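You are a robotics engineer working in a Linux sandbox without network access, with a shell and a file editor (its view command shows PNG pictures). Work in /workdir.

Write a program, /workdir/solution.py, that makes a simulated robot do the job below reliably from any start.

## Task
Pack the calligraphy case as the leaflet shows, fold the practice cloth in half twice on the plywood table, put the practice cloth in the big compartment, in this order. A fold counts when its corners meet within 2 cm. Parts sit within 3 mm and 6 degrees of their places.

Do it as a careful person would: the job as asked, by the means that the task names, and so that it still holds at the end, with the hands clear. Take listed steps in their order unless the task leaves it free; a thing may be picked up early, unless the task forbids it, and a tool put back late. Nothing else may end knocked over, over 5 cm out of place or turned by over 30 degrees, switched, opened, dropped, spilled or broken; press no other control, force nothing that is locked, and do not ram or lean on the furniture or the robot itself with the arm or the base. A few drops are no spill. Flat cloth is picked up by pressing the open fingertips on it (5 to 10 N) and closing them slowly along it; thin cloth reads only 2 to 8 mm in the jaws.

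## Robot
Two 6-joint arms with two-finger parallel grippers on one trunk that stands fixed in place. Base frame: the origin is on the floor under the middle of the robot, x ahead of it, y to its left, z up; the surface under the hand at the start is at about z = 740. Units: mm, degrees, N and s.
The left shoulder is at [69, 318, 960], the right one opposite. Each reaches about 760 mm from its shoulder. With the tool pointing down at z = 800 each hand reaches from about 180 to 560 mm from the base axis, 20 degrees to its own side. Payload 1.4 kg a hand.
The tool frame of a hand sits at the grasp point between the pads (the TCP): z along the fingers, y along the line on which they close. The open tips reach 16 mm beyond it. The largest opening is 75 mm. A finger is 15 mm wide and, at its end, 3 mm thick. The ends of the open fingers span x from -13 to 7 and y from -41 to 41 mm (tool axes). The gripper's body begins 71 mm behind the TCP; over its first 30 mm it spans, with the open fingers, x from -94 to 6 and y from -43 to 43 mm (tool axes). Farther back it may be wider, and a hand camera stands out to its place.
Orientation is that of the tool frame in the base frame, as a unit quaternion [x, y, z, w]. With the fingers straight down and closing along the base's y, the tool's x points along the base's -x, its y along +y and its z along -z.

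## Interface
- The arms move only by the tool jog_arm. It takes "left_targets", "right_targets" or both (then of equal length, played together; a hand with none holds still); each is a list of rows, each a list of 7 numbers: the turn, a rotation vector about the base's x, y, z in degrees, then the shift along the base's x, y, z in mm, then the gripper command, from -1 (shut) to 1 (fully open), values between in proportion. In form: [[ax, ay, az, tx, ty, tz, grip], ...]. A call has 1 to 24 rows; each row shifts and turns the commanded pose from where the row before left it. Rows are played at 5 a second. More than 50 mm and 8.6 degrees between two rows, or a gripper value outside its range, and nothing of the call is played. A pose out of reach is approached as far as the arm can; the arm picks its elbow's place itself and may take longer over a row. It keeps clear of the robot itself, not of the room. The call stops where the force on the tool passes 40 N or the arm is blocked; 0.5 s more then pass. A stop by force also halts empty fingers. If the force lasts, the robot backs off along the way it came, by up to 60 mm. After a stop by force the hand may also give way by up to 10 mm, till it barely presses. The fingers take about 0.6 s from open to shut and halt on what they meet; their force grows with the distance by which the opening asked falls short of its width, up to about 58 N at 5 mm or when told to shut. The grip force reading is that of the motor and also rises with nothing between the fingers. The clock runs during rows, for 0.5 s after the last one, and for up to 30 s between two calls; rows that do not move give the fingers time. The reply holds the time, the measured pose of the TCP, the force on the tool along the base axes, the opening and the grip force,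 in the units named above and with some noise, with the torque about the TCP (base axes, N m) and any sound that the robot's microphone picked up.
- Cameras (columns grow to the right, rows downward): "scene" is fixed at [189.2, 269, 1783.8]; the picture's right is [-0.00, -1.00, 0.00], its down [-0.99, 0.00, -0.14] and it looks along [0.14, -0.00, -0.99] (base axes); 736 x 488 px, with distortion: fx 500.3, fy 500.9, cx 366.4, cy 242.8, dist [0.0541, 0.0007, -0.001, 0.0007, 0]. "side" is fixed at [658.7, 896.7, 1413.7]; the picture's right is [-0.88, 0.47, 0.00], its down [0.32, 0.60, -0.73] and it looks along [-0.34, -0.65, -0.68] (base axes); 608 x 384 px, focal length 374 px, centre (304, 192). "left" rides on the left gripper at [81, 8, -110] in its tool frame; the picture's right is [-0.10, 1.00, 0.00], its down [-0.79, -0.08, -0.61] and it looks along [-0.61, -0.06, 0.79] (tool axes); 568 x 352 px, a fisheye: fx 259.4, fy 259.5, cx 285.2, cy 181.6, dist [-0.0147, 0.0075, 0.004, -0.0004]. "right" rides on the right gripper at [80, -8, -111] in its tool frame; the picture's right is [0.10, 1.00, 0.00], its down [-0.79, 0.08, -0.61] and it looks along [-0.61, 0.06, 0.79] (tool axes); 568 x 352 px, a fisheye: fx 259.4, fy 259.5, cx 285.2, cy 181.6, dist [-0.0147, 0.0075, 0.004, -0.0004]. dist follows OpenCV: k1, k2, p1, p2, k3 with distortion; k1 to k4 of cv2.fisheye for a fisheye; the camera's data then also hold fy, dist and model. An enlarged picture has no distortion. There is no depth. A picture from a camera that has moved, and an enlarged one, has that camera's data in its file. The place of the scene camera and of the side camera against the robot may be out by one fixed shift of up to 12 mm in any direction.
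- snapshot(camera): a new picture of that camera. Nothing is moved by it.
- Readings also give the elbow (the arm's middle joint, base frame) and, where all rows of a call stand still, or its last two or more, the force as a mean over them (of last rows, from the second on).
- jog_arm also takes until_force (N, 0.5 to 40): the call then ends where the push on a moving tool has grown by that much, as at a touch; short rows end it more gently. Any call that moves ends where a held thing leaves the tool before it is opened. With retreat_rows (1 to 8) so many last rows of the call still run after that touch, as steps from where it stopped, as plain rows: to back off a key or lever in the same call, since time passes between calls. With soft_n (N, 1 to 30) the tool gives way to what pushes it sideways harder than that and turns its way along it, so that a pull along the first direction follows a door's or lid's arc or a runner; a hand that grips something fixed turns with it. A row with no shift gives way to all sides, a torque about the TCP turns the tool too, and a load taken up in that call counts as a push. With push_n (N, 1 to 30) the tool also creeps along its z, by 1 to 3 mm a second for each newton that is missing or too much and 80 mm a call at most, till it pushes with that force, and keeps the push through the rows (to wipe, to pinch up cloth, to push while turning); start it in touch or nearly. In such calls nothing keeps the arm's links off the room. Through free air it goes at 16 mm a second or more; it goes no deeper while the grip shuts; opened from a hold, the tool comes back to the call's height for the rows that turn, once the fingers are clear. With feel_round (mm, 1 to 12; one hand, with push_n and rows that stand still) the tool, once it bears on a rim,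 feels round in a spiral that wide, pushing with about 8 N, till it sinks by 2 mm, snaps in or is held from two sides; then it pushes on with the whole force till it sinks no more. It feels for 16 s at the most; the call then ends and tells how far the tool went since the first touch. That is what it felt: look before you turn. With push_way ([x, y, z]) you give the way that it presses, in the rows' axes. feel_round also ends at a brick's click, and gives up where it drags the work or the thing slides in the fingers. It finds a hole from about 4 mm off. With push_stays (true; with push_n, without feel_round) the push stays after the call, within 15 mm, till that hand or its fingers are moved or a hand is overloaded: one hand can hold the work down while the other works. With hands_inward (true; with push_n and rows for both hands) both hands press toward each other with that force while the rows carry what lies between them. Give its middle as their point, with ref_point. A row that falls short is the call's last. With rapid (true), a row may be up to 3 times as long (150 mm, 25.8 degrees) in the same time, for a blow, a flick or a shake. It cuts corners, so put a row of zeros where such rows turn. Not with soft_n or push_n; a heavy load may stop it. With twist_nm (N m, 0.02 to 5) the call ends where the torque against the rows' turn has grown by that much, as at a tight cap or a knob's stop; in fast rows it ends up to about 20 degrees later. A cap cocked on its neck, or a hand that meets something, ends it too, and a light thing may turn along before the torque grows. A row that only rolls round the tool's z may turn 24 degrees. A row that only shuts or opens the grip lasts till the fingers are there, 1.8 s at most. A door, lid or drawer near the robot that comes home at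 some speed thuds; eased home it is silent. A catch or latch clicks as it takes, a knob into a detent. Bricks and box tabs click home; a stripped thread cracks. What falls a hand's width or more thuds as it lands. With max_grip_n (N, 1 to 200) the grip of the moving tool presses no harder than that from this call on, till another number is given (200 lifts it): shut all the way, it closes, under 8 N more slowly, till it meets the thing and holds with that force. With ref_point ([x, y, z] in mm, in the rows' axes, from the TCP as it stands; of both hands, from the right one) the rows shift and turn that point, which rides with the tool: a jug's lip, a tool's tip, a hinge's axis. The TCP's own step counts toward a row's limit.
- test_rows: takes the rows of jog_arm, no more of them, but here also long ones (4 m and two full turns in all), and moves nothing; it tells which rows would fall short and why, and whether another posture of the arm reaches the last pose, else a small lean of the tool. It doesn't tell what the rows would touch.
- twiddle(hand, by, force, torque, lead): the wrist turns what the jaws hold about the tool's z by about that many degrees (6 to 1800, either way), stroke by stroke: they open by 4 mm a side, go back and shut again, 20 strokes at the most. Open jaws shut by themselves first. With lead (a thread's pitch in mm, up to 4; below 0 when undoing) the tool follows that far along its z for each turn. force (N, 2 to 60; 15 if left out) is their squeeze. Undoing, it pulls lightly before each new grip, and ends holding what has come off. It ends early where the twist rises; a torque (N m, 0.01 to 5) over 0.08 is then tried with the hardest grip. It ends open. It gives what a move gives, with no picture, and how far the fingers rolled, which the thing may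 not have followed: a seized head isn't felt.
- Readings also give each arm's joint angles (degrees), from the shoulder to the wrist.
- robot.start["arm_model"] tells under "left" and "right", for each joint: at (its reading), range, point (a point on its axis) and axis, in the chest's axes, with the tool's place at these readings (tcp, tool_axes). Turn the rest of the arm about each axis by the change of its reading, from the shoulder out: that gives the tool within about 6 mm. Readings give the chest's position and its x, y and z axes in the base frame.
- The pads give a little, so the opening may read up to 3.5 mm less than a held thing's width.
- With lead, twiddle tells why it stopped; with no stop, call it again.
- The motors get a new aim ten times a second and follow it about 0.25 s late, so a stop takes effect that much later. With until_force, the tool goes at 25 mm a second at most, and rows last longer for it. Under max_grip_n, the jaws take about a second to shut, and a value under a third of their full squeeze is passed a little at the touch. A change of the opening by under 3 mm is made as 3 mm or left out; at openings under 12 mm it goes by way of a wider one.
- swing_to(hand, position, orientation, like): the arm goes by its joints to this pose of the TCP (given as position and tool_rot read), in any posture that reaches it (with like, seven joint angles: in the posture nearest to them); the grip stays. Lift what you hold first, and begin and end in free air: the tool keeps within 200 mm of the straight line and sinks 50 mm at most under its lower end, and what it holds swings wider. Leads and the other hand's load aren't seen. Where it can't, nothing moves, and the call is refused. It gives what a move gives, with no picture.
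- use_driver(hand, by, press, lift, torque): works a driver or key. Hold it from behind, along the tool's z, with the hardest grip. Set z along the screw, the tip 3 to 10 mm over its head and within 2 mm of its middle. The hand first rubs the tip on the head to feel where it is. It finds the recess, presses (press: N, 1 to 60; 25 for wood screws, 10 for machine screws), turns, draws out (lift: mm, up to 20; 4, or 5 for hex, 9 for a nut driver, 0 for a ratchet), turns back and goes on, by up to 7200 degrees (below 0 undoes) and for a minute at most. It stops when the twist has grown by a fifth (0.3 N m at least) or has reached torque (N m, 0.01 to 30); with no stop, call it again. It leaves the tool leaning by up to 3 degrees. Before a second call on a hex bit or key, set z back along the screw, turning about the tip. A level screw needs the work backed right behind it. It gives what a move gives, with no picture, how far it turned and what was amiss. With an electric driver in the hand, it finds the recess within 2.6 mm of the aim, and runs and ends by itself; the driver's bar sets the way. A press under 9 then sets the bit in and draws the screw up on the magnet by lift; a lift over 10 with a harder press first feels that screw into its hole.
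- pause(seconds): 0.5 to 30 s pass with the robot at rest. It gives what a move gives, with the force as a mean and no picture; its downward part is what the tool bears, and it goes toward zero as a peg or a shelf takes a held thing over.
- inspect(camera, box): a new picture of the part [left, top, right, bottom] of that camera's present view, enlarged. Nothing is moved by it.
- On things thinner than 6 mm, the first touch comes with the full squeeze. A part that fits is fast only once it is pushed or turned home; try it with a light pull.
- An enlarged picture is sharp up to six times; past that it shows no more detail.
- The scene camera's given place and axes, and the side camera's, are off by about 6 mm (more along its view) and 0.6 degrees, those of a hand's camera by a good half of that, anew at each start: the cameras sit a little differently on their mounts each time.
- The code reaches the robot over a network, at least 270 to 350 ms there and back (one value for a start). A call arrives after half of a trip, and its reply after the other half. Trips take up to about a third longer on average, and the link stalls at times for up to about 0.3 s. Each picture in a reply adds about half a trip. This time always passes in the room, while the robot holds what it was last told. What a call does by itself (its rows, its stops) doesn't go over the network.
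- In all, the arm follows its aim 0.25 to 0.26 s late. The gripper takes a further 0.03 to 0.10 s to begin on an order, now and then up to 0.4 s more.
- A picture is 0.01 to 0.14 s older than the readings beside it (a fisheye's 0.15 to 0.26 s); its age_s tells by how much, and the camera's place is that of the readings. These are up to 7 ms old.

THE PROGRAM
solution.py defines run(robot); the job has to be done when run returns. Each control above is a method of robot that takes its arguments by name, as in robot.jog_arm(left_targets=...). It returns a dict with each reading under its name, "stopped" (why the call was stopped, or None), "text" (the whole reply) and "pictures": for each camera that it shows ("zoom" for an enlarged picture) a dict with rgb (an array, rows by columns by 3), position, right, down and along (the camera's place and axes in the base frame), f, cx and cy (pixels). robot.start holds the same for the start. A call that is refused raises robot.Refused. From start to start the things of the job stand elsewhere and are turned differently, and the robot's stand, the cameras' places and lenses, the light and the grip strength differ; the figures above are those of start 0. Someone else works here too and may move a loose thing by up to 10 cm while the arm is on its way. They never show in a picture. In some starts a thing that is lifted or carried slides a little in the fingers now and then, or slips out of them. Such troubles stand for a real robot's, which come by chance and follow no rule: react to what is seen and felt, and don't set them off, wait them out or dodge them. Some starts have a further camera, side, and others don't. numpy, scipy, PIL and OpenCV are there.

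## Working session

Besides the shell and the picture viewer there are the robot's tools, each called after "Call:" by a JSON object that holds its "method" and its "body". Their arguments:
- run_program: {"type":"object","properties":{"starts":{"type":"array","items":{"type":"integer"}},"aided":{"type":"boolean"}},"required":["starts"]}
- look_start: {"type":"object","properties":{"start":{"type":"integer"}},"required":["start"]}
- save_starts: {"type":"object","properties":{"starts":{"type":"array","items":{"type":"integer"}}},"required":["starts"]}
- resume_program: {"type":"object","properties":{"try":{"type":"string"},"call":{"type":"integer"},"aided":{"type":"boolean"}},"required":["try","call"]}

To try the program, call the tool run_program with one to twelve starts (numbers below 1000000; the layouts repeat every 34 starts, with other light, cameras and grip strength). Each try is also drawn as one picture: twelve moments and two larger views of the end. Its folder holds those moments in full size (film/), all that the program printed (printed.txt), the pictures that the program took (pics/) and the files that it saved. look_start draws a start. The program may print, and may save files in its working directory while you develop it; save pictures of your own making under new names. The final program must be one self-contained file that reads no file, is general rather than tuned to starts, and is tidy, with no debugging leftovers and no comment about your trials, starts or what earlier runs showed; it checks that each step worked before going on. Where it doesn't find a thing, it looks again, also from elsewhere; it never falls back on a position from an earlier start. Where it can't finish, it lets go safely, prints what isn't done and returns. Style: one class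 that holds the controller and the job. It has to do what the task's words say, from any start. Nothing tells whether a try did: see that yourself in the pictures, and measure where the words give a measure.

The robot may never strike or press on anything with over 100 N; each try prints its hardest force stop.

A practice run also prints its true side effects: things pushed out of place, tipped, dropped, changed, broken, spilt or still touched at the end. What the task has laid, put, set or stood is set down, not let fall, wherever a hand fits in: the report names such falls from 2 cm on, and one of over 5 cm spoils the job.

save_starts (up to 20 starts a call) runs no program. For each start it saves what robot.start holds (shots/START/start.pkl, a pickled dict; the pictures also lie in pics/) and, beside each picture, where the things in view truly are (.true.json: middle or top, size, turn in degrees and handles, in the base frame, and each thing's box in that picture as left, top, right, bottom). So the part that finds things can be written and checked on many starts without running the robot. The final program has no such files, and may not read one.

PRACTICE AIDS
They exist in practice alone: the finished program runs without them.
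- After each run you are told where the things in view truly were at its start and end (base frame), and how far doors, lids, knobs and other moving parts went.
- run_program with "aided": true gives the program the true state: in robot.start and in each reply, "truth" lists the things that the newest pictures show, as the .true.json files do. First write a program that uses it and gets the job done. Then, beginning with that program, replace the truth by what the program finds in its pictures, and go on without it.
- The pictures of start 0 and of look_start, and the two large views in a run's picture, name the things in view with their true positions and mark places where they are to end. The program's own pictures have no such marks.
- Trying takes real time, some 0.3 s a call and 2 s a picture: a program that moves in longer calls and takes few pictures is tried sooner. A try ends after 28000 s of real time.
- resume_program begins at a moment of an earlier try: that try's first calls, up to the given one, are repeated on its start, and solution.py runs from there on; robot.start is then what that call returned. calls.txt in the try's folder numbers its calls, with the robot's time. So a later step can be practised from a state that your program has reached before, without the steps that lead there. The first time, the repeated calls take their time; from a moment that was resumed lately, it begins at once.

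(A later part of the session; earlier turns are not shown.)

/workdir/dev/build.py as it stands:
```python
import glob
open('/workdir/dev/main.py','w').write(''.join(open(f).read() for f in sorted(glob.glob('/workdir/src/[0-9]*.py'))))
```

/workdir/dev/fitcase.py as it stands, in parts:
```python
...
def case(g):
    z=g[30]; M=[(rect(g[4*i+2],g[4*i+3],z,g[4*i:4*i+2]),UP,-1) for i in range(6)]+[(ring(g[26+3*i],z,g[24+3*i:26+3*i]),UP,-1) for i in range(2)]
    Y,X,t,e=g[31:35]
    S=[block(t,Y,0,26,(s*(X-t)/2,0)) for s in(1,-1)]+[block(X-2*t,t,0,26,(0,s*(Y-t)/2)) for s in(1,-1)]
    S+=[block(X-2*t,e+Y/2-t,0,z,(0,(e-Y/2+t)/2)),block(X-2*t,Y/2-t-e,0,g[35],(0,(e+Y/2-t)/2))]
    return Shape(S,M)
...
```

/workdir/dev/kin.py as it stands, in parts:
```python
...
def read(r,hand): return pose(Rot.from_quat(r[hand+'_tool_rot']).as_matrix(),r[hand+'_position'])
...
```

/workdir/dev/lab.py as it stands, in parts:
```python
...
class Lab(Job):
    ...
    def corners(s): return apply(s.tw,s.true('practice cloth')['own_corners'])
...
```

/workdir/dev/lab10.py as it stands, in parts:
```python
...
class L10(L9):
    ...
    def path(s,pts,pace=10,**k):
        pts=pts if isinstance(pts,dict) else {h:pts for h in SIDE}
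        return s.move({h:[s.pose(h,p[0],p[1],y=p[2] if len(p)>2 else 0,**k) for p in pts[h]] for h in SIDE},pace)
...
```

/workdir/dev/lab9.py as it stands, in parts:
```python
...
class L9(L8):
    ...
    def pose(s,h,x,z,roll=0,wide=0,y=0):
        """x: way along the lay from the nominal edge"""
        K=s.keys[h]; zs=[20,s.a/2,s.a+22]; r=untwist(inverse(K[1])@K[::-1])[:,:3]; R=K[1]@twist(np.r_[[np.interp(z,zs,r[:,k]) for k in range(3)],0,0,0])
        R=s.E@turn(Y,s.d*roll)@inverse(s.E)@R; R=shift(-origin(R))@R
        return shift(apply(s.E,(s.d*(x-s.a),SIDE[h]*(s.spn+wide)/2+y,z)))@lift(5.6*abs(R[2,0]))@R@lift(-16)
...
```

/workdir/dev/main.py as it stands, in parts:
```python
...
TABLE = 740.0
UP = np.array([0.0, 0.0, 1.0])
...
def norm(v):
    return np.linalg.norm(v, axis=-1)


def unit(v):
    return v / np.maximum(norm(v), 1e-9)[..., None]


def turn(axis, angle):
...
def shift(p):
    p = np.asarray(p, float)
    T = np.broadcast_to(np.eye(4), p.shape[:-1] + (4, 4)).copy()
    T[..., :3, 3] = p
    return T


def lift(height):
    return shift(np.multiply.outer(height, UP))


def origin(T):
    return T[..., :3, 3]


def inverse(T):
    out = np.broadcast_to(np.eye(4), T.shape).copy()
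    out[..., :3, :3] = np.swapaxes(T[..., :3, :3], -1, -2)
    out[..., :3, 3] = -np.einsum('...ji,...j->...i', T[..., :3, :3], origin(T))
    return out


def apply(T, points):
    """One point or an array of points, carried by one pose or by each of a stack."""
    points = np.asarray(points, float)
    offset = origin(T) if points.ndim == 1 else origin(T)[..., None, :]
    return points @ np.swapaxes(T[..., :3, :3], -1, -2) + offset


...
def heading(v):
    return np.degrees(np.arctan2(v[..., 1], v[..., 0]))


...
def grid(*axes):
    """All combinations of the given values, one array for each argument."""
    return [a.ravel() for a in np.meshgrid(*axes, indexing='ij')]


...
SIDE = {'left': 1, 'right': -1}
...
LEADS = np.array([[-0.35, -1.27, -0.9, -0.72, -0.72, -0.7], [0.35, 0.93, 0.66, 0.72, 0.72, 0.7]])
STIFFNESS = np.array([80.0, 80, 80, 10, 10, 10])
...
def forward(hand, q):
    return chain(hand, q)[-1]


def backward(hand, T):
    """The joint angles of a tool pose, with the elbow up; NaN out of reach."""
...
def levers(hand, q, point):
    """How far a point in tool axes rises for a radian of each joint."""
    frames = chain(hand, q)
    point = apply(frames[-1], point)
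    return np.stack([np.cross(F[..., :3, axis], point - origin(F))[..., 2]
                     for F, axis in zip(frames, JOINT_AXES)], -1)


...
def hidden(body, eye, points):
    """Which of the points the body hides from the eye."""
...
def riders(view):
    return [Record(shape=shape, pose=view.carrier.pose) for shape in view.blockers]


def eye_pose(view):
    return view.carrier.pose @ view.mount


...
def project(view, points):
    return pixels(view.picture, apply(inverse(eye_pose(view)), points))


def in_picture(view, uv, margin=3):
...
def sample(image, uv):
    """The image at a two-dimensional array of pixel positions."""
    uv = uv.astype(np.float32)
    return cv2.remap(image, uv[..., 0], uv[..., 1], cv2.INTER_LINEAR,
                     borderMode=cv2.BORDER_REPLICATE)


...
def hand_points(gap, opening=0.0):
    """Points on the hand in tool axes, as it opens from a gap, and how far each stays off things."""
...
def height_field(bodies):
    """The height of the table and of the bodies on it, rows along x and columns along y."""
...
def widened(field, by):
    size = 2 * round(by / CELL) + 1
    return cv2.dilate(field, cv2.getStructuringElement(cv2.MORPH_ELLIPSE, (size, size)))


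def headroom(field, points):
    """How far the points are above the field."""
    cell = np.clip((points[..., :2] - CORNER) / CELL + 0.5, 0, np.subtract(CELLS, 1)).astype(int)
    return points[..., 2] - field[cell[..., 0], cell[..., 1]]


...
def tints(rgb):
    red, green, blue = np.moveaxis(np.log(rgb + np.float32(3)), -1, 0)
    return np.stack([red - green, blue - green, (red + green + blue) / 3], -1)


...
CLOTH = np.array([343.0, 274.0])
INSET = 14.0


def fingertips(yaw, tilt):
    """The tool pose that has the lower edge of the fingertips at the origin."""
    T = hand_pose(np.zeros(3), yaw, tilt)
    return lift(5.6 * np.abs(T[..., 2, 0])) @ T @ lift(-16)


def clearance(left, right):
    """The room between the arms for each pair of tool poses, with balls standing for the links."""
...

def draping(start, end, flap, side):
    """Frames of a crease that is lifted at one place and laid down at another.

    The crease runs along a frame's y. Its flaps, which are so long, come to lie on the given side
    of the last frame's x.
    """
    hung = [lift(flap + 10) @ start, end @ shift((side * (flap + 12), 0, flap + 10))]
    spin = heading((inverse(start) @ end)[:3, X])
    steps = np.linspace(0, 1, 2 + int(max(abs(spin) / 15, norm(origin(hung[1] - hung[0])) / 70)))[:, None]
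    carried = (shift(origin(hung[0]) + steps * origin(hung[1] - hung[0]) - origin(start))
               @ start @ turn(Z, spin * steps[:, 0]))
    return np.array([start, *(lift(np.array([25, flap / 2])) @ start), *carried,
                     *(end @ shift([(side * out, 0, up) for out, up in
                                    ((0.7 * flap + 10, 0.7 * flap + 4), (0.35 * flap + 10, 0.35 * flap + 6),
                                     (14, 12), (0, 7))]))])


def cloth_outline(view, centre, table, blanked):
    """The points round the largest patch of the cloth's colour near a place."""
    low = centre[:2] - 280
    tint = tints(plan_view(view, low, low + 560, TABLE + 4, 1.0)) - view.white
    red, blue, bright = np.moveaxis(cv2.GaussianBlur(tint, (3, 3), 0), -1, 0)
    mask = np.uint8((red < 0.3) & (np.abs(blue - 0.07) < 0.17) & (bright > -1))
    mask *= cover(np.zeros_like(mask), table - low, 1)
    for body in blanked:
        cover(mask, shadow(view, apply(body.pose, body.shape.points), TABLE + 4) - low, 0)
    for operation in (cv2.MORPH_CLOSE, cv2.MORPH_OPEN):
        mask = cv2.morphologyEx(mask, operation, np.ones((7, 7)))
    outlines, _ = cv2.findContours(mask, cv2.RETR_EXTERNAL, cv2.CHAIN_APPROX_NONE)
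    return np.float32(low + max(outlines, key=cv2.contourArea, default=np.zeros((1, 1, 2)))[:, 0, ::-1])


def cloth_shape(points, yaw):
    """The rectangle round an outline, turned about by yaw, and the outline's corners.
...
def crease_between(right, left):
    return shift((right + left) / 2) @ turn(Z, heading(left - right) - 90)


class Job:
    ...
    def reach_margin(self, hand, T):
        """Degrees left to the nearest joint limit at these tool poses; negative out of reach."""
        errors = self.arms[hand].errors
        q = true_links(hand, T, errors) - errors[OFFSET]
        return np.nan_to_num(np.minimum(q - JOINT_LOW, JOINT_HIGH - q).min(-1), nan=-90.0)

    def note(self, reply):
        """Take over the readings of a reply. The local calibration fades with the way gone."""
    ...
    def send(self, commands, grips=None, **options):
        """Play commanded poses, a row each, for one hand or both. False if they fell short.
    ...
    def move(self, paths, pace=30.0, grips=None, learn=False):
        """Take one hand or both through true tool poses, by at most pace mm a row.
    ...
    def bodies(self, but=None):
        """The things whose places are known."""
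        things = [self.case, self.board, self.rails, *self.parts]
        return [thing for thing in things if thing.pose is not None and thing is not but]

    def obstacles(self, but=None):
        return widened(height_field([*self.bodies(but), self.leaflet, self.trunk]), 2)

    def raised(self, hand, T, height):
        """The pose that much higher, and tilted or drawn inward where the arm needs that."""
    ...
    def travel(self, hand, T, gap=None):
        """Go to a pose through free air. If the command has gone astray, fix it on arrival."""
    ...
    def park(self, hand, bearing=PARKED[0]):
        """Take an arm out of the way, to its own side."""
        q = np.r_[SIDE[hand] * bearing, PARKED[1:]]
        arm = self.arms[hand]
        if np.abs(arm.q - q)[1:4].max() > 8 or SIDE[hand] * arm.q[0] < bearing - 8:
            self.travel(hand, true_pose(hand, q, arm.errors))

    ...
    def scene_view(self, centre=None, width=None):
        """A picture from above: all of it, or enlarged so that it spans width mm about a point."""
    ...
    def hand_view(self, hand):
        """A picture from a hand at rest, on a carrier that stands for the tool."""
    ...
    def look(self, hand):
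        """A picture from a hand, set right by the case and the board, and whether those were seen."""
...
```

```bash
cd /workdir; cat src/70_cloth.py; cat dev/trace_.py; sed -n 110,150p src/20_vision.py; grep -n "def tints" -A8 src/37_search.py; grep -n "def plan_view" -A10 src/*.py; grep -n "def hand_points" -A22 src/30_things.py; grep -n "def look" -A14 src/50_find.py; grep -n "def diff" -A6 dev/lab*.py | tail -8; grep -n "^def c_" dev/*.py
```

```text
    # ----------------------------------------------------------------------------------- the cloth

    def postures(self, hand, end, spin, field, pinched=None):
        """The best tool poses for a hand at its end of a crease, with their costs and tilts.

        To pinch, both fingertips lie level. Later the hand may roll about the crease.
        """
        tilt, roll = grid(np.arange(-45, 46, 5), [0] if pinched is None else np.arange(-60, 61, 10))
        T = end @ turn(Y, roll) @ fingertips(spin, tilt)
        margin = np.minimum(self.reach_margin(hand, T), self.reach_margin(hand, lift(12) @ T))
        points, keep_off = hand_points(0, 75 if pinched is None else 30)
        room = (headroom(field, apply(T, points)) - keep_off)[:, points[:, 2] < 5].min(1)
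        cost = ((tilt / 20) ** 2 + ((tilt - (pinched or 0)) / 15) ** 2 + (roll / 15) ** 2
                + np.maximum(0, 9 - margin) + np.maximum(0, 6 - room))
        best = np.flatnonzero((margin > 2.5) & (room > 0))
        best = best[cost[best].argsort()[:50]]
        return Record(poses=T[best], costs=cost[best], tilts=tilt[best])

    def duet(self, frames, span):
        """The cheapest paths on which the hands, span apart, hold a crease through its frames."""
        field = np.maximum(self.obstacles(), widened(height_field([self.trunk]), 12))
        best = Record(cost=np.inf)
        for spins in zip(*grid((90, -90), (90, -90))):
            plan, pinched = Record(cost=0, paths={hand: [] for hand in SIDE}), [None, None]
            for frame in frames:
                left, right = both = [
                    self.postures(hand, frame @ shift((0, SIDE[hand] * span / 2, 0)), spin, field, tilt)
                    for hand, spin, tilt in zip(SIDE, spins, pinched)]
                room = clearance(left.poses, right.poses)
                costs = left.costs[:, None] + right.costs + np.maximum(0, 35 - room) / 2
                costs[~(room > 8)] = np.inf
                plan.cost += costs.min(initial=np.inf) * (3 if pinched[0] is None else 1)
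                if plan.cost >= best.cost:
                    break
                chosen = np.unravel_index(costs.argmin(), costs.shape)
                for hand, options, k in zip(SIDE, both, chosen):
                    plan.paths[hand].append(options.poses[k])
                if pinched[0] is None:
                    pinched = [options.tilts[k] for options, k in zip(both, chosen)]
            best = min(best, plan, key=lambda plan: plan.cost)
        return best

    def find_cloth(self, near, yaw=0):
        """Measure the cloth from above, with the arms out of the way."""
        for hand in SIDE:
            self.park(hand, 50)
        inside = near[1] < apply(self.case.pose, (0, 188, 0))[1]
        blanked = [self.leaflet, *self.bodies(self.case if inside else None)]
        return cloth_shape(cloth_outline(self.scene_view(near, 800), near, self.table, blanked), yaw)

    def rub(self, hands, gap, force):
        """Bring the fingers slowly to a gap while their tips press down."""
        for _ in range(4):
            steps = 2 + int(max(abs(self.arms[hand].gap - gap) for hand in hands) / 6)
            closed = np.r_[np.zeros(4), np.linspace(0, 1, steps), 1]
            rows, commands, grips = np.arange(len(closed)), {}, {}
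            for hand in hands:
                arm = self.arms[hand]
                lead = backward(hand, arm.command) - arm.q
                pressing = -np.degrees(force * levers(hand, arm.q, 16 * UP) / 1000 / STIFFNESS)
                leads = lead + np.outer(np.minimum((rows + 1) / 3, 1), pressing - lead)
                commands[hand] = lift(0.3 * (rows % 2)) @ forward(hand, arm.q + leads)
                grips[hand] = np.clip((arm.gap + (gap - arm.gap) * closed) / 37.5 - 1, -1, 1)
            if self.send(commands, grips):
                return

    def apart(self, poses, height):
        """The hands' poses that much higher, and as much farther from each other."""
        away = unit((origin(poses['left'] - poses['right'])) * (1, 1, 0)) if len(poses) > 1 else 0 * UP
        return {hand: self.raised(hand, shift(SIDE[hand] * height / 2 * away) @ T, height)
                for hand, T in poses.items()}

    def pinch(self, poses, gap, force):
        """Pinch up the cloth at these tool poses and lift it a little."""
        for hand, T in self.apart(poses, 80).items():
            self.travel(hand, T, gap)
            self.look(hand)
        self.move({hand: [self.raised(hand, T, 35), lift(18) @ T, lift(8) @ T] for hand, T in poses.items()},
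                  10, learn=True)
        self.move(poses, 4)
        self.rub(poses, 0, force)
        self.move({hand: [lift(2) @ self.tool(hand), self.raised(hand, T, 25)] for hand, T in poses.items()}, 8)

    def let_go(self, hands, gap=30):
        """Open the fingers and lift the hands off the cloth."""
        commands = {hand: np.repeat(self.arms[hand].command[None], 3, 0) for hand in hands}
        while not self.send(commands, {hand: gap / 37.5 - 1 for hand in hands}):
            commands = {hand: np.repeat(self.arms[hand].command[None], 3, 0) for hand in hands}
        poses = {hand: self.tool(hand) for hand in hands}
        clear = self.apart(poses, 80)
        self.move({hand: [self.raised(hand, T, 30), clear[hand]] for hand, T in poses.items()}, 12)
"""dev only: logging of the part handling"""
from rig import *
import rig
def tru(name):
    t=STATE.truth if isinstance(STATE.truth,list) else STATE.truth.get('things',[]) if STATE.truth else []
    key={'beige brush':'beige writing brush','brown brush':'brown writing brush','paperweight':'brass paperweight','paste pot':'seal paste pot','ink stone':'ink stone','pot cover':'paste pot cover','stone cover':'ink stone cover','seal':'stone seal','ink bottle':'black ink bottle'}.get(name)
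    return [(x['centre'],x['yaw'],x['tilt']) for x in t if x['name']==key]
def pose(T): return 'None' if T is None else f'{origin(T).round(1)} yaw {heading(T[:3,0]):.1f} lean {angle_between(T[:3,2],UP):.1f}'
def save(view,bodies,tag,others=(),scale=2):
    os.makedirs('ov',exist_ok=True); cv2.imwrite(f'ov/{STATE.n:04d}_{tag}.jpg',draw(view,[b for b in bodies if b.pose is not None],scale,others),[cv2.IMWRITE_JPEG_QUALITY,88])
def rec(r,part,view,spot,reach,field,others,expected=None):
    log('recognise',part.name,f'merit {r.merit:.2f}',[(round(float(f.edges),2),round(float(f.colour),2)) for f in r.fits[:5]],pose(r.pose),'moved',None if expected is None else (origin(r.pose)-origin(expected)).round(1),'true',tru(part.name))
    if expected is not None: save(view,[part],'rec',others)
after(M,'recognise',rec)
def planned(r,s,part): 
    T=part.pose@r.entry.pose; log('PLAN',part.name,r.hand,'grasp',origin(r.grasp.pose).round(1),'cost',r.grasp.cost,'' if r.entry is r.grasp else 'ASKEW %s'%untwist(inverse(r.grasp.pose)@r.entry.pose).round(),'tool',origin(T).round(),'tilt',round(angle_between(T[:3,2],-UP)),'q',true_links(r.hand,T,s.arms[r.hand].errors).round())
after(Job,'plan',planned)
after(Job,'destination',lambda r,s,part,plan:log('dest',pose(inverse(s.case.pose)@r[0]),r[1]))
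after(Job,'pick',lambda r,s,part,plan:log('PICK',part.name,r,'gap',s.arms[plan.hand].gap))
def pre_hold(s,hand,view,resting=False): return s.arms[hand].hold,time.process_time()
def held(r,p,s,hand,view,resting=False):
    arm=s.arms[hand]; part=arm.held; d=untwist(arm.hold@inverse(p[0])); d[3:]=origin(arm.hold)-origin(p[0])
    txt=''
    if hand=='right' and not resting:
        f=s.misfit(part,part.pose); txt=f'beside {f.beside:.2f} above {f.above:.1f} off {untwist(inverse(f.seat)@part.pose)}'
    log('hold',hand,r,LAST.fit.count,LAST.fit.share,'change',d,txt,'cpu',round(time.process_time()-p[1],2),'true',tru(part.name),'est',pose(part.pose)); save(view,[part,s.case,s.board],'hold',s.bodies(part))
after(Job,'measure_hold',held,pre_hold)
after(Job,'insert',lambda r,s,hand,part:log('INSERT',part.name,r))
def packed(r,s,part):
    f=s.misfit(part,part.pose); log('PACKED',part.name,f'beside {f.beside:.2f} above {f.above:.2f}')
after(Job,'pack',packed)
after(Job,'set_gap',lambda r,s,hand,gap,*a,**k:log('gap',hand,gap,'->',s.arms[hand].gap))
after(Job,'survey',lambda r,s:log('SURVEY',[(p.name,None if p.pose is None else origin(p.pose).round().tolist()) for p in s.parts if not p.packed]))
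def guarded(robot,fn):
    robot=Recorder(robot); job=STATE.job=Job(robot)
    try: fn(job)
    except Exception as e:
        log(traceback.format_exc()); print('FAILED',repr(e)[:200],'at call',STATE.n)
after(Job,'aim',lambda r,s,hand,part,seat:log('aim mm',(r[0]*r[1])[[1,3,4,5]]))
def checkpoint(job,tag):
    d={k:v for k,v in vars(job).items() if k!='robot'}; pickle.dump((d,job.robot.start),open(f'ck_{STATE.n}_{tag}.pkl','wb'))
def restore(job,f):
    d,start=pickle.load(open(f,'rb')); new=make_parts()
    for p,o in zip(new,d['parts']): p.pose,p.packed=o.pose,o.packed
    for k,shape in (('case',CASE),('board',BOARD),('rails',RAILS),('leaflet',LEAFLET),('trunk',TRUNK)): d[k].shape=shape
    d['parts']=new; vars(job).update(d); job.robot.start=start
def eye_pose(view):
    return view.carrier.pose @ view.mount


def pixels(lens, points):
    """The pixel indices of points given in the camera's axes."""
    x, y, z = np.moveaxis(points, -1, 0)
    k = lens.get('dist')
    if lens.get('model') == 'fisheye':
        r = np.hypot(x, y) + 1e-12
        t = np.arctan2(r, z)
        scale = t * np.polyval([*k[3::-1], 1], t * t) / r
        u, v = x * scale, y * scale
    else:
        u, v = x / np.maximum(z, 1), y / np.maximum(z, 1)
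        if lens.get('model') == 'radial':
            r2 = u * u + v * v
            scale = np.polyval([k[4], k[1], k[0], 1], r2)
            u, v = (u * scale + 2 * k[2] * u * v + k[3] * (r2 + 2 * u * u),
                    v * scale + 2 * k[3] * u * v + k[2] * (r2 + 2 * v * v))
    f = lens['f']
    return np.stack([f * u + lens['cx'], lens.get('fy', f) * v + lens['cy']], -1) - 0.5


def project(view, points):
    return pixels(view.picture, apply(inverse(eye_pose(view)), points))


def in_picture(view, uv, margin=3):
    lens = view.picture
    size = np.array(lens['rgb'].shape[1::-1])
    inside = ((uv > margin) & (uv < size - 1 - margin)).all(-1)
    if lens.get('model') == 'fisheye':
        inside &= norm(uv - (lens['cx'], lens['cy'])) < 1.08 * lens['f'] - margin
    return inside


def sample(image, uv):
    """The image at a two-dimensional array of pixel positions."""
    uv = uv.astype(np.float32)
    return cv2.remap(image, uv[..., 0], uv[..., 1], cv2.INTER_LINEAR,
25:def tints(rgb):
26-    red, green, blue = np.moveaxis(np.log(rgb + np.float32(3)), -1, 0)
27-    return np.stack([red - green, blue - green, (red + green + blue) / 3], -1)
28-
29-
30-def white_point(rgb):
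31-    """The tints of a neutral grey in this picture, judged by the plywood."""
32-    tint, plywood = tints(rgb[::3, ::3]).reshape(-1, 3), np.array(COLOURS['plywood'][0])
33-    white = np.array([0.0, -0.04, 4.7])
src/20_vision.py:288:def plan_view(view, low, high, z, cell):
src/20_vision.py-289-    """The colours on the plane at height z, rows along x and columns along y; NaN where unseen."""
src/20_vision.py-290-    xs, ys = np.arange(low[0], high[0], cell), np.arange(low[1], high[1], cell)
src/20_vision.py-291-    points = np.stack(np.broadcast_arrays(xs[:, None], ys, z), -1)
src/20_vision.py-292-    uv = project(view, points)
src/20_vision.py-293-    colour = sample(view.picture['rgb'], uv).astype(np.float32) + 1
src/20_vision.py-294-    return np.where(in_picture(view, uv, 0)[..., None], colour, np.nan)
src/20_vision.py-295-
src/20_vision.py-296-
47:def hand_points(gap, opening=0.0):
48-    """Points on the hand in tool axes, as it opens from a gap, and how far each stays off things."""
49-    points = []
50-    for z in (16, 10, 2, -9, -21, -33, -45, -58):
51-        x0, x1, y0, y1 = (np.interp(-z, -np.array(FINGER)[:, 0], c) for c in np.array(FINGER).T[1:])
52-        points += [(x, side * (gap / 2 + y), z) for side in (1, -1)
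53-                   for y in np.linspace(y0 + 1, y1 + opening / 2, 2 + (opening > 14))
54-                   for x in np.linspace(x0, x1, 2 + int((x1 - x0) / 16))]
55-    for axes in ((np.linspace(-94, 10, 5), np.linspace(-62, 62, 6), (-64, -120)),
56-                 ((69, 93), (-20, 0, 20), (-96, -122)), ((-80, -10), (-40, 40), (-190,))):
57-        points += list(zip(*grid(*axes)))
58-    points = np.array(points, float)
59-    return points, np.interp(-points[:, 2], (-16, 60), (0.3, 7))
60-
61-
62-def grasps(tips, width, spins=(0, 180), angles=np.arange(-30, 53, 7.5), frame=np.eye(4), cost=0.0):
63-    """Tool poses in a part's axes that close on it with the fingertips at one of the given points.
64-
65-    The tool is spun about the frame's z from closing along its y, then tilted about the line on
66-    which it closes. From above, the tips' lower corner is at the point. With a wider range of
67-    angles the tips go a little beyond it.
68-    """
69-    tip, spin, angle = grid(np.arange(len(tips)), spins, angles)
12:    def look(self, hand):
13-        """A picture from a hand, set right by the case and the board, and whether those were seen."""
14-        arm, view = self.arms[hand], self.hand_view(hand)
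15-        if arm.held:
16-            arm.held.pose = self.tool(hand) @ arm.hold
17-        view.placed = self.localise(hand, view, self.landmarks(), self.bodies())
18-        if arm.held:
19-            arm.held.pose = self.tool(hand) @ arm.hold
20-        return view
21-
22-    def search(self, part, view, enlarge):
23-        """Seek a part all over the table in a picture; its pose is None if it is not there."""
24-        others = self.bodies(part)
25-        field, blanked = height_field(others), [*others, self.leaflet]
26-        ranked = sorted((guesses(part, view, spot, part.radius, 3, field, blanked)[0]
dev/lab9.py:21:    def diff(s,C):
dev/lab9.py-22-        Q=apply(inverse(s.E),C)[:,:2]*(-s.d,1); return c_([Q[0]-Q[3],Q[1]-Q[2]] if s.tag=='f1' else Q[[0,2,1]]-Q[3])
dev/lab9.py-23-    def pose(s,h,x,z,roll=0,wide=0,y=0):
dev/lab9.py-24-        """x: way along the lay from the nominal edge"""
dev/lab9.py-25-        K=s.keys[h]; zs=[20,s.a/2,s.a+22]; r=untwist(inverse(K[1])@K[::-1])[:,:3]; R=K[1]@twist(np.r_[[np.interp(z,zs,r[:,k]) for k in range(3)],0,0,0])
dev/lab9.py-26-        R=s.E@turn(Y,s.d*roll)@inverse(s.E)@R; R=shift(-origin(R))@R
dev/lab9.py-27-        return shift(apply(s.E,(s.d*(x-s.a),SIDE[h]*(s.spn+wide)/2+y,z)))@lift(5.6*abs(R[2,0]))@R@lift(-16)
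dev/lab9.py:2:def c_(a): return str(np.round(a).astype(int).tolist()).replace(' ','')
```

```bash
cd /workdir; mkdir -p old; cp src/38_cloth_model.py old/; cp src/70_cloth.py old/; cp dev/main.py old/main_036.py
python - <<'E'
import re
s=open('src/38_cloth_model.py').read()
a=s.index('def draping'); b=s.index('def cloth_outline')
s=s[:a]+'''def carrying(start, end, flap, height, over=0.0, roll=0.0):
    """Frames of a crease that is lifted at one place and dragged down flat at another.

    The crease runs along a frame's y. Its flaps, which are so long, trail along the last frame's x.
    The hands roll until they point along the flaps; upright, they would tuck the lower one under.
    """
    out = np.array([flap + 40, flap + 40, flap + 18, flap / 2 + 20, 42, 25, 0])
    up = np.array([flap + 22 + over, flap + 8 + over, flap - 20 + over, flap / 2, 24, height + 3, height])
    down, top = end @ shift(np.c_[out, 0 * out, up]), lift(flap + 36 + over) @ start
    spin, way = heading((inverse(start) @ end)[:3, X]), origin(down[0] - top)
    steps = np.linspace(0, 1, 2 + int(max(abs(spin) / 15, norm(way) / 70)))
    across = shift(np.outer(steps, way)) @ top @ turn(Z, spin * steps)
    frames = np.array([lift(25) @ start, lift(flap / 2) @ start, *across, *down[1:]])
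    return frames @ turn(Y, -np.r_[roll, roll, roll + (ROLL - roll) * steps, np.full(6, ROLL)])


'''+s[b:]
s=s.replace("INSET = 14.0\n","BORDER = 13.7\nROLL = 46.0\n")
s=s.rstrip()+'''


def cloth_tints(view, frame, xs, ys):
    """The tints on a grid in a frame's plane; NaN where the camera does not see it."""
    points = apply(frame, np.stack(np.broadcast_arrays(xs[:, None], ys, 0.0), -1))
    uv = project(view, points)
    seen = in_picture(view, uv)
    for body in riders(view):
        seen &= ~hidden(body, origin(eye_pose(view)), points.reshape(-1, 3)).reshape(seen.shape)
    return np.where(seen[..., None], tints(sample(view.picture['rgb'], uv)) - view.white, np.nan)


def mean_seen(values, axis):
    return np.nansum(values, axis) / np.where(np.isnan(values).all(axis), np.nan, np.isfinite(values).sum(axis))


def red_lines(profile):
    """How much redder than its surroundings each place is, in a profile with steps of 0.5 mm."""
    seen, red = np.isfinite(profile) * 1.0, np.nan_to_num(profile)
    near, wide = (gaussian_filter1d(red, s) / (gaussian_filter1d(seen, s) + 1e-6) for s in (2.5, 10))
    return (near - wide) * (gaussian_filter1d(seen, 4) > 0.9)


def print_offset(view, frame, lines, gathers=(0,)):
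    """Where along a frame's x the middle of the cloth is, by the red lines at these distances from it.

    The frame's y points into the cloth. A pinch has drawn the lines in by one of the gathers.
    """
    xs = np.arange(-200, 200, 0.5)
    red = red_lines(mean_seen(cloth_tints(view, frame, xs, np.arange(8, 40, 2.0))[..., 0], 1))
    offset, gather = grid(np.arange(-26, 26, 0.5), gathers)
    score = sum(np.interp(offset + side * (line - gather), xs, red) / (1 + line / 80)
                for line in lines for side in (1, -1))
    return offset[score.argmax()], score.max()


def edge_offsets(view, frame):
    """Where along a frame's y, which points into the cloth, it begins and its red border runs."""
    xs, ys = np.arange(-18, 19, 2.0), np.arange(-30, 50, 0.5)
    blue = mean_seen(cloth_tints(view, frame @ lift(-2), xs, ys)[..., 1], 0)
    red = red_lines(mean_seen(cloth_tints(view, frame, xs, ys)[..., 0], 0))
    beginning = ys[np.cumsum(np.nan_to_num(blue + 0.2)).argmin()]
    return beginning, ys[np.where(ys > beginning + 6, red, -1).argmax()]


'''
open('src/38_cloth_model.py','w').write(s)
E
cat > src/70_cloth.py <<'E'

    # ----------------------------------------------------------------------------------- the cloth

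    def postures(self, hand, end, spin, field, last, outward):
        """The best tool poses for a hand at its end of a crease, with their costs and angles.

        Where it takes hold it does not roll, and it may have to lean outward along the crease.
        """
        tilt, roll = grid(np.arange(-45, 46, 5), [0] if last is None else np.arange(-60, 61, 5))
        T = end @ turn(Y, roll) @ fingertips(spin, tilt)
        margin = np.minimum(self.reach_margin(hand, T), self.reach_margin(hand, lift(12) @ T))
        cost = (tilt / 20) ** 2 + (roll / 12) ** 2 + np.maximum(0, 9 - margin)
        if last is not None:
            cost += ((tilt - last[0]) / 12) ** 2 + ((roll - last[1]) / 20) ** 2
        elif outward:
            cost += ((-SIDE[hand] * np.sign(spin) * tilt - outward) / 5) ** 2
        best = np.flatnonzero(margin > 2.5)
        best = best[cost[best].argsort()[:80]]
        points, keep_off = hand_points(0, 58 if last is None else 26)
        room = (headroom(field, apply(T[best], points)) - keep_off)[:, points[:, 2] < -12].min(1, initial=99)
        cost, best = (cost[best] + np.maximum(0, 6 - room))[room > 0], best[room > 0]
        return Record(poses=T[best], costs=cost, angles=np.c_[tilt, roll][best])

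    def duet(self, frames, span, field, outward):
        """The cheapest way for the hands, span apart, to hold a crease through its frames."""
        best = Record(cost=np.inf)
        for spins in zip(*grid((90, -90), (90, -90))):
            plan, last = Record(cost=0, frames=frames, grips={hand: [] for hand in SIDE}), [None, None]
            for number, frame in enumerate(frames):
                left, right = both = [
                    self.postures(hand, frame @ shift((0, SIDE[hand] * span / 2, 0)), spin, field, angles, outward)
                    for hand, spin, angles in zip(SIDE, spins, last)]
                room = clearance(left.poses, right.poses)
                costs = np.where(room > 8, left.costs[:, None] + right.costs + np.maximum(0, 35 - room) / 2, np.inf)
                plan.cost += costs.min(initial=np.inf) * (3 if number in (0, len(frames) - 1) else 1)
                if plan.cost >= best.cost:
                    break
                chosen = np.unravel_index(costs.argmin(), costs.shape)
                last = [options.angles[k] for options, k in zip(both, chosen)]
                for hand, options, k in zip(SIDE, both, chosen):
                    plan.grips[hand].append(inverse(frame) @ options.poses[k])
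            best = min(best, plan, key=lambda plan: plan.cost)
        return best

    def plan_carry(self, hold, span, ways, outward=0):
        """Of several ways to carry a crease from where it is taken, the one that suits the arms."""
        field = np.maximum(self.obstacles(), widened(height_field([self.trunk]), 12))
        rough = [self.duet([hold, way[-7], way[-1]], span, field, outward).cost for way in ways]
        plans = [self.duet(np.array([hold, *ways[k]]), span, field, outward) for k in np.argsort(rough)[:3]]
        plan = min(plans, key=lambda plan: plan.cost)
        if not np.isfinite(plan.cost):
            raise RuntimeError('the arms cannot both reach the cloth')
        plan.paths = {hand: plan.frames @ np.array(plan.grips[hand]) for hand in SIDE}
        return plan

    def lies_free(self, end, length, width):
        """Whether cloth that trails from a crease frame would lie on bare table."""
        points = apply(end, np.c_[(*grid(np.linspace(-22, length, 16), np.linspace(-width, width, 20) / 2),
                                   np.full(320, 3.0))])
        table = np.float32(self.table)
        return (headroom(self.obstacles(), points).min() > 0
                and all(cv2.pointPolygonTest(table, tuple(point[:2]), False) > 0 for point in points))

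    def find_cloth(self, near, yaw=0):
        """Measure the cloth from above, with the arms out of the way."""
        for hand in SIDE:
            self.park(hand, 50)
        inside = near[1] < apply(self.case.pose, (0, 188, 0))[1]
        blanked = [self.leaflet, *self.bodies(self.case if inside else None)]
        return cloth_shape(cloth_outline(self.scene_view(near, 700), near, self.table, blanked), yaw)

    def apart(self, poses, height):
        """The hands' poses that much higher, and as much farther from each other."""
        away = unit((origin(poses['left'] - poses['right'])) * (1, 1, 0))
        return {hand: self.raised(hand, shift(SIDE[hand] * height / 2 * away) @ T, height)
                for hand, T in poses.items()}

    def pressing(self, hand, count, force=10):
        """Commands, one a row, that bring a hand at rest to press down with its fingertips."""
        arm = self.arms[hand]
        lever, lead = levers(hand, arm.q, 16 * UP), backward(hand, arm.command) - arm.q
        wanted = (np.where(lever > 0, *LEADS) * np.minimum(np.abs(lever) / 60, 1)
                  - np.degrees(force * lever / 1000 / STIFFNESS))
        rows = np.arange(count)
        leads = lead + np.outer(np.minimum((rows + 1) / 3, 1), wanted - lead)
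        return lift(0.3 * (rows % 2)) @ forward(hand, arm.q + leads)

    def rub(self, gap):
        """Bring the fingers of both hands slowly to a gap while their tips press down."""
        for _ in range(4):
            gaps = {hand: arm.gap for hand, arm in self.arms.items()}
            done = np.r_[0, 0, np.linspace(0, 1, 2 + int(max(abs(now - gap) for now in gaps.values()) / 6)), 1]
            if self.send({hand: self.pressing(hand, len(done)) for hand in SIDE},
                         {hand: np.clip((now + (gap - now) * done) / 37.5 - 1, -1, 1) for hand, now in gaps.items()}):
                return

    def set_gaps(self, gap, rows):
        """Open or shut both hands over so many rows, with the arms at rest."""
        for _ in range(3):
            if self.send({hand: np.repeat(arm.command[None], rows + 1, 0) for hand, arm in self.arms.items()},
                         {hand: np.interp(np.arange(rows + 1), (-1, rows - 1), (arm.grip, gap / 37.5 - 1))
                          for hand, arm in self.arms.items()}):
                return

    def tip_frame(self, hand, crease):
        """A frame under a hand's fingertips, with its y along a crease toward the other hand."""
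        tool = self.tool(hand)
        tip = apply(tool, 16 * UP) - 5.6 * abs(tool[2, 0]) * UP
        return shift(tip - origin(crease)) @ crease @ turn(Z, 90 + 90 * SIDE[hand])

    def pinch(self, plan, lines, inset=None):
        """Pinch up the cloth along its middle, which lies at these distances from its red lines.

        inset tells from a hand's picture how much farther into the cloth its fingertips should go.
        """
        crease, poses = plan.frames[0], {hand: path[0] for hand, path in plan.paths.items()}
        for hand, T in self.apart(poses, 80).items():
            self.travel(hand, T, 50)
            self.look(hand)
        self.move({hand: [self.raised(hand, T, 40), lift(25) @ T, lift(8) @ T] for hand, T in poses.items()},
                  10, learn=True)
        for attempt in range(4):
            self.move(poses, 4)
            self.send({hand: self.pressing(hand, 4) for hand in SIDE})
            steps = {}
            for hand in SIDE:
                view = self.hand_view(hand)
                frame = self.tip_frame(hand, crease)
                steps[hand] = frame[:3, :2] @ (print_offset(view, frame, lines)[0],
                                               inset(hand, view, frame) if inset else 0)
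            off = [np.abs(step @ crease[:3, :2]) / (3, 1.5) for step in steps.values()]
            if np.max(off) <= 1 or attempt == 3:
                break
            self.move({hand: lift(10) @ self.tool(hand) for hand in SIDE}, 6)
            poses = {hand: shift(steps[hand]) @ T for hand, T in poses.items()}
            self.move({hand: [lift(14) @ T, lift(8) @ T] for hand, T in poses.items()}, 6)
        self.rub(0)
        for hand in SIDE:
            along = origin(inverse(crease) @ self.tool(hand) @ lift(16) - plan.grips[hand][0] @ lift(16))[Y]
            plan.paths[hand] = plan.frames @ shift((0, along, 0)) @ np.array(plan.grips[hand])
        self.move({hand: [lift(2) @ self.tool(hand), lift(25) @ poses[hand]] for hand in SIDE}, 8)

    def scoop(self, plan):
        """Take a thick crease from the side, one finger under it and one over it."""
        poses = {hand: path[0] for hand, path in plan.paths.items()}
        for hand, T in self.apart(poses, 90).items():
            self.travel(hand, T, 58)
            self.look(hand)
        self.move({hand: [lift(15) @ T @ lift(-40), T @ lift(-25), T @ lift(-8)] for hand, T in poses.items()},
                  10, learn=True)
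        self.move(poses, 4)
        self.set_gaps(0, 8)
        self.move({hand: [lift(2) @ self.tool(hand), plan.paths[hand][1]] for hand in SIDE}, 8)

    def hang(self, plan):
        self.move({hand: path[2:-6] for hand, path in plan.paths.items()}, 18)
        self.note(self.robot.pause(seconds=1.5))

    def lay(self, plan):
        self.move({hand: path[-6:] for hand, path in plan.paths.items()}, 8)

    def let_go(self):
        """Open the fingers and draw them back from the cloth."""
        self.move({hand: lift(5) @ self.tool(hand) for hand in SIDE}, 6)
        self.set_gaps(20, 3)
        back = {hand: lift(6) @ self.tool(hand) @ lift(-28) for hand in SIDE}
        clear = self.apart(back, 70)
        self.move({hand: [back[hand], clear[hand]] for hand in SIDE}, 12)

    def plan_first_fold(self, cloth, span=204, height=5):
        """The cloth is to lie aslant, where both hands can roll now and reach across it later."""
        hold = crease_between(*cloth.corners.mean(0))
        ends = [shift((x, self.case.pose[1, 3] + y, TABLE + 1)) @ turn(Z, yaw)
                for yaw in (40, 48, 56) for x in np.arange(340, 461, 20)
                for y in [200 + 137 * np.cos(np.radians(yaw)) + 22 * np.sin(np.radians(yaw))]]
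        ends = [end for end in ends if self.lies_free(end, 185, 274)]
        field = self.obstacles()
        ends = [end for end in ends if np.isfinite(
            self.duet([end @ shift((66, 0, 0)) @ turn(Z, -90)], 156, field, 25).cost)]
        return self.plan_carry(hold, span, [carrying(hold, end, 151, height) for end in ends])

    def plan_second_fold(self, cloth):
        spine, edge = cloth.corners.mean(1)
        across = unit(edge - spine)
        hold = crease_between(spine + 5 * across, edge - 4 * across)
        ends = [shift((x, self.case.pose[1, 3] + y, TABLE + 1)) @ turn(Z, yaw)
                for yaw in (0, -15, -30) for x in (340, 380, 420) for y in (290, 325, 360)]
        ways = [carrying(hold, end, 118, 8) for end in ends if self.lies_free(end, 145, 185)]
        return self.plan_carry(hold, norm(edge - spine) - 9, ways, 25)

    def plan_stowing(self, cloth):
        crease = cloth.frame @ shift((-cloth.size[0] / 2, 0, 0))
        hold = crease @ shift((-5, 0, 2)) @ turn(Y, -32) @ shift((29, 0, 0))
        start = shift((origin(hold) - origin(crease)) * (1, 1, 0)) @ crease
        way = carrying(start, self.case.pose @ shift((-40, 89, 5)), cloth.size[0] - 18, 6, 22, 32)
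        way[0] = lift(25) @ hold
        return self.plan_carry(hold, 124, [way])
E
head -16 src/10_geometry.py; python dev/build.py; cat dev/rig.py | sed -n 1,70p | cut -c1-200; grep -n "def find_table" -A14 src/*.py; grep -n "def guard(" -A8 dev/lab*.py
```

```text
"""Pack the calligraphy case, fold the practice cloth twice and lay it in the big compartment.

The scene camera defines the world, with the table top at z = TABLE. Each arm is calibrated
against that world from what its own camera sees, and stays so through a Kalman filter. Things are
measured by fitting the edges of their solid models to the pictures. The left hand brings each part
to the big compartment, where the right hand takes it over and seats it. Both hands fold the cloth.

Units are mm, degrees and N. Poses are 4 x 4 matrices; most helpers also take stacks of them.
"""
from contextlib import suppress
from types import SimpleNamespace as Record

import cv2
import numpy as np
from scipy.spatial import ConvexHull
from scipy.spatial.transform import Rotation
"""dev only: recording proxy, replay, tracing, drawing"""
import os
os.environ['OMP_NUM_THREADS']=os.environ['OPENBLAS_NUM_THREADS']='1'
import sys,pickle,time,copy,functools,traceback,numpy as np,cv2
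sys.path.insert(0,'/workdir/dev')
import main as M
from main import *
np.set_printoptions(precision=2,suppress=True,linewidth=220)
def pack(r):
    r=dict(r); r['pictures']={k:{**p,'rgb':cv2.imencode('.png',p['rgb'],[cv2.IMWRITE_PNG_COMPRESSION,1])[1]} for k,p in (r.get('pictures') or {}).items()}; return r
def unpack(r):
    r=dict(r); r['pictures']={k:{**p,'rgb':cv2.imdecode(p['rgb'],1)} for k,p in (r.get('pictures') or {}).items()}; return r
STATE=Record(f=None,n=0,t=0,truth={},depth=0,job=None)
def log(*a):
    print(f'[{STATE.n:3d} {STATE.t:5.0f}]'+' '*STATE.depth,*a,file=STATE.f or sys.stdout,flush=True)
def seen(r):
    STATE.t=r.get('time_s',STATE.t)
    if r.get('truth'): STATE.truth=r['truth']
class Recorder:
    def __init__(s,robot):
        s.robot=robot; s.start=robot.start; s.Refused=robot.Refused; s.f=open('calls.pkl','wb'); pickle.dump(('start',{},pack(s.start)),s.f); STATE.f=open('log.txt','w'); seen(s.start)
    def __getattr__(s,name):
        def call(**kw):
            try: r=getattr(s.robot,name)(**kw)
            except s.Refused as e:
                log('REFUSED',name,e); pickle.dump((name,kw,str(e)),s.f); s.f.flush(); raise
            STATE.n+=1; seen(r); pickle.dump((name,kw,pack(r)),s.f); s.f.flush()
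            if r.get('stopped') or 'out of reach' in r.get('text',''): log('STOP',name,r['text'][:300].replace('\n',' | '))
            return r
        return call
def calls(d):
    f=open(d+'/calls.pkl','rb'); out=[]
    while True:
        try: out.append(pickle.load(f))
        except (EOFError,pickle.UnpicklingError): return out
class Done(BaseException): pass
class Replay:
    class Refused(Exception): pass
    def __init__(s,d,until=None): s.c=calls(d); s.start=unpack(s.c[0][2]); s.k=0; s.until=until; STATE.n=0; seen(s.start)
    def __getattr__(s,name):
        def call(**kw):
            s.k+=1
            if s.k>=len(s.c) or s.c[s.k][0]!=name or (s.until and STATE.n>=s.until): raise Done(s.k,name)
            r=s.c[s.k][2]
            if isinstance(r,str): raise s.Refused(r)
            STATE.n+=1; seen(r); return unpack(r)
        return call
def after(owner,name,fn,before=None):
    old=getattr(owner,name); static=isinstance(getattr(owner,'__dict__',{}).get(name),staticmethod)
    @functools.wraps(old)
    def new(*a,**k):
        pre=before(*a,**k) if before else None
        r=old(*a,**k)
        try: fn(r,*a,**k) if not before else fn(r,pre,*a,**k)
        except Exception: log('trace error',traceback.format_exc())
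        return r
    setattr(owner,name,staticmethod(new) if static else new)
def draw(view,bodies,scale=1,others=(),colour=(0,255,0)):
    im=cv2.resize(view.picture['rgb'][:,:,::-1],None,fx=scale,fy=scale,interpolation=cv2.INTER_CUBIC)
    for b in bodies:
        for u in outline(view,b,3/scale,[*bodies,*others]).uv: cv2.circle(im,tuple(int(round(x*16)) for x in (u+.5)*scale-.5),8,colour,-1,cv2.LINE_AA,4)
    return im
LAST=Record(fit=None,n=0)
def keep(r,*a,**k): LAST.fit=r; LAST.n+=1
after(M,'align',keep)
def pre(s,hand,view,*a,**k): LAST.n=0; return view.carrier.pose,time.process_time(),np.sqrt(np.diag(s.tool_doubt(hand)[1]))
after(Job,'localise',lambda r,p,s,hand,view,*a,**k:log('localise',hand,r,'tries',LAST.n,LAST.fit.count,LAST.fit.share,'corr',untwist(inverse(p[0])@view.carrier.pose),'sd',p[2],'cpu',round(time.process
after(Job,'find_mount',lambda r,s,hand,*a:log('mount',hand,r,origin(s.arms[hand].mount),untwist(inverse(s.arms[hand].given_mount)@s.arms[hand].mount)))
after(Job,'find_furniture',lambda r,s:log('case',untwist(s.case.pose),'board',untwist(s.board.pose),LAST.fit.share,'cam',untwist(inverse(camera_pose(s.robot.start['pictures']['scene']))@s.overhead.pos
def moved(r,s,paths,*a,**k):
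src/37_search.py:91:def find_table(view, things):
src/37_search.py-92-    """The corners of the table top on which these things stand, as far as it is seen."""
src/37_search.py-93-    cell, low = 4.0, np.array([100.0, -700.0])
src/37_search.py-94-    wood = likeness(plan_view(view, low, (900, 950), TABLE, cell), view.white, ['plywood', 'bamboo'])
src/37_search.py-95-    wood = cv2.morphologyEx(np.uint8(wood > 0.5), cv2.MORPH_OPEN, np.ones((3, 3)))
src/37_search.py-96-    cover(wood, (np.vstack([apply(t.pose, t.shape.points)[:, :2] for t in things]) - low) / cell, 1)
src/37_search.py-97-    _, labels, sizes, _ = cv2.connectedComponentsWithStats(cv2.dilate(wood, np.ones((9, 9))))
src/37_search.py-98-    cells = np.argwhere(wood * (labels == 1 + sizes[1:, cv2.CC_STAT_AREA].argmax()))
src/37_search.py-99-    return low + cell * cells[ConvexHull(cells).vertices]
src/37_search.py-100-
src/37_search.py-101-
src/37_search.py-102-def colour_plan(colours, view, low, high, z, cell, others):
src/37_search.py-103-    """A plan of where the colours show, with the other bodies blanked, but for case and board."""
src/37_search.py-104-    plan = likeness(plan_view(view, low, high, z, cell), view.white, colours).astype(np.float32)
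src/37_search.py-105-    for body in others:
dev/lab6.py:58:def guard(robot,work):
dev/lab6.py-59-    j=L6(Recorder(robot)); STATE.job=j
dev/lab6.py-60-    try: work(j)
dev/lab6.py-61-    except Exception as e: log(traceback.format_exc()); print('FAILED',repr(e)[:100])
--
dev/lab7.py:47:def guard(robot,work):
dev/lab7.py-48-    j=L7(Recorder(robot)); STATE.job=j
dev/lab7.py-49-    try: work(j)
dev/lab7.py-50-    except Exception as e: log(traceback.format_exc()); print('FAILED',repr(e)[:100])
--
dev/lab8.py:44:def guard(robot,work,cls=L8):
dev/lab8.py-45-    j=cls(Recorder(robot)); STATE.job=j
dev/lab8.py-46-    try: work(j)
dev/lab8.py-47-    except Exception as e: log(traceback.format_exc()); print('FAILED',repr(e)[:100])
```

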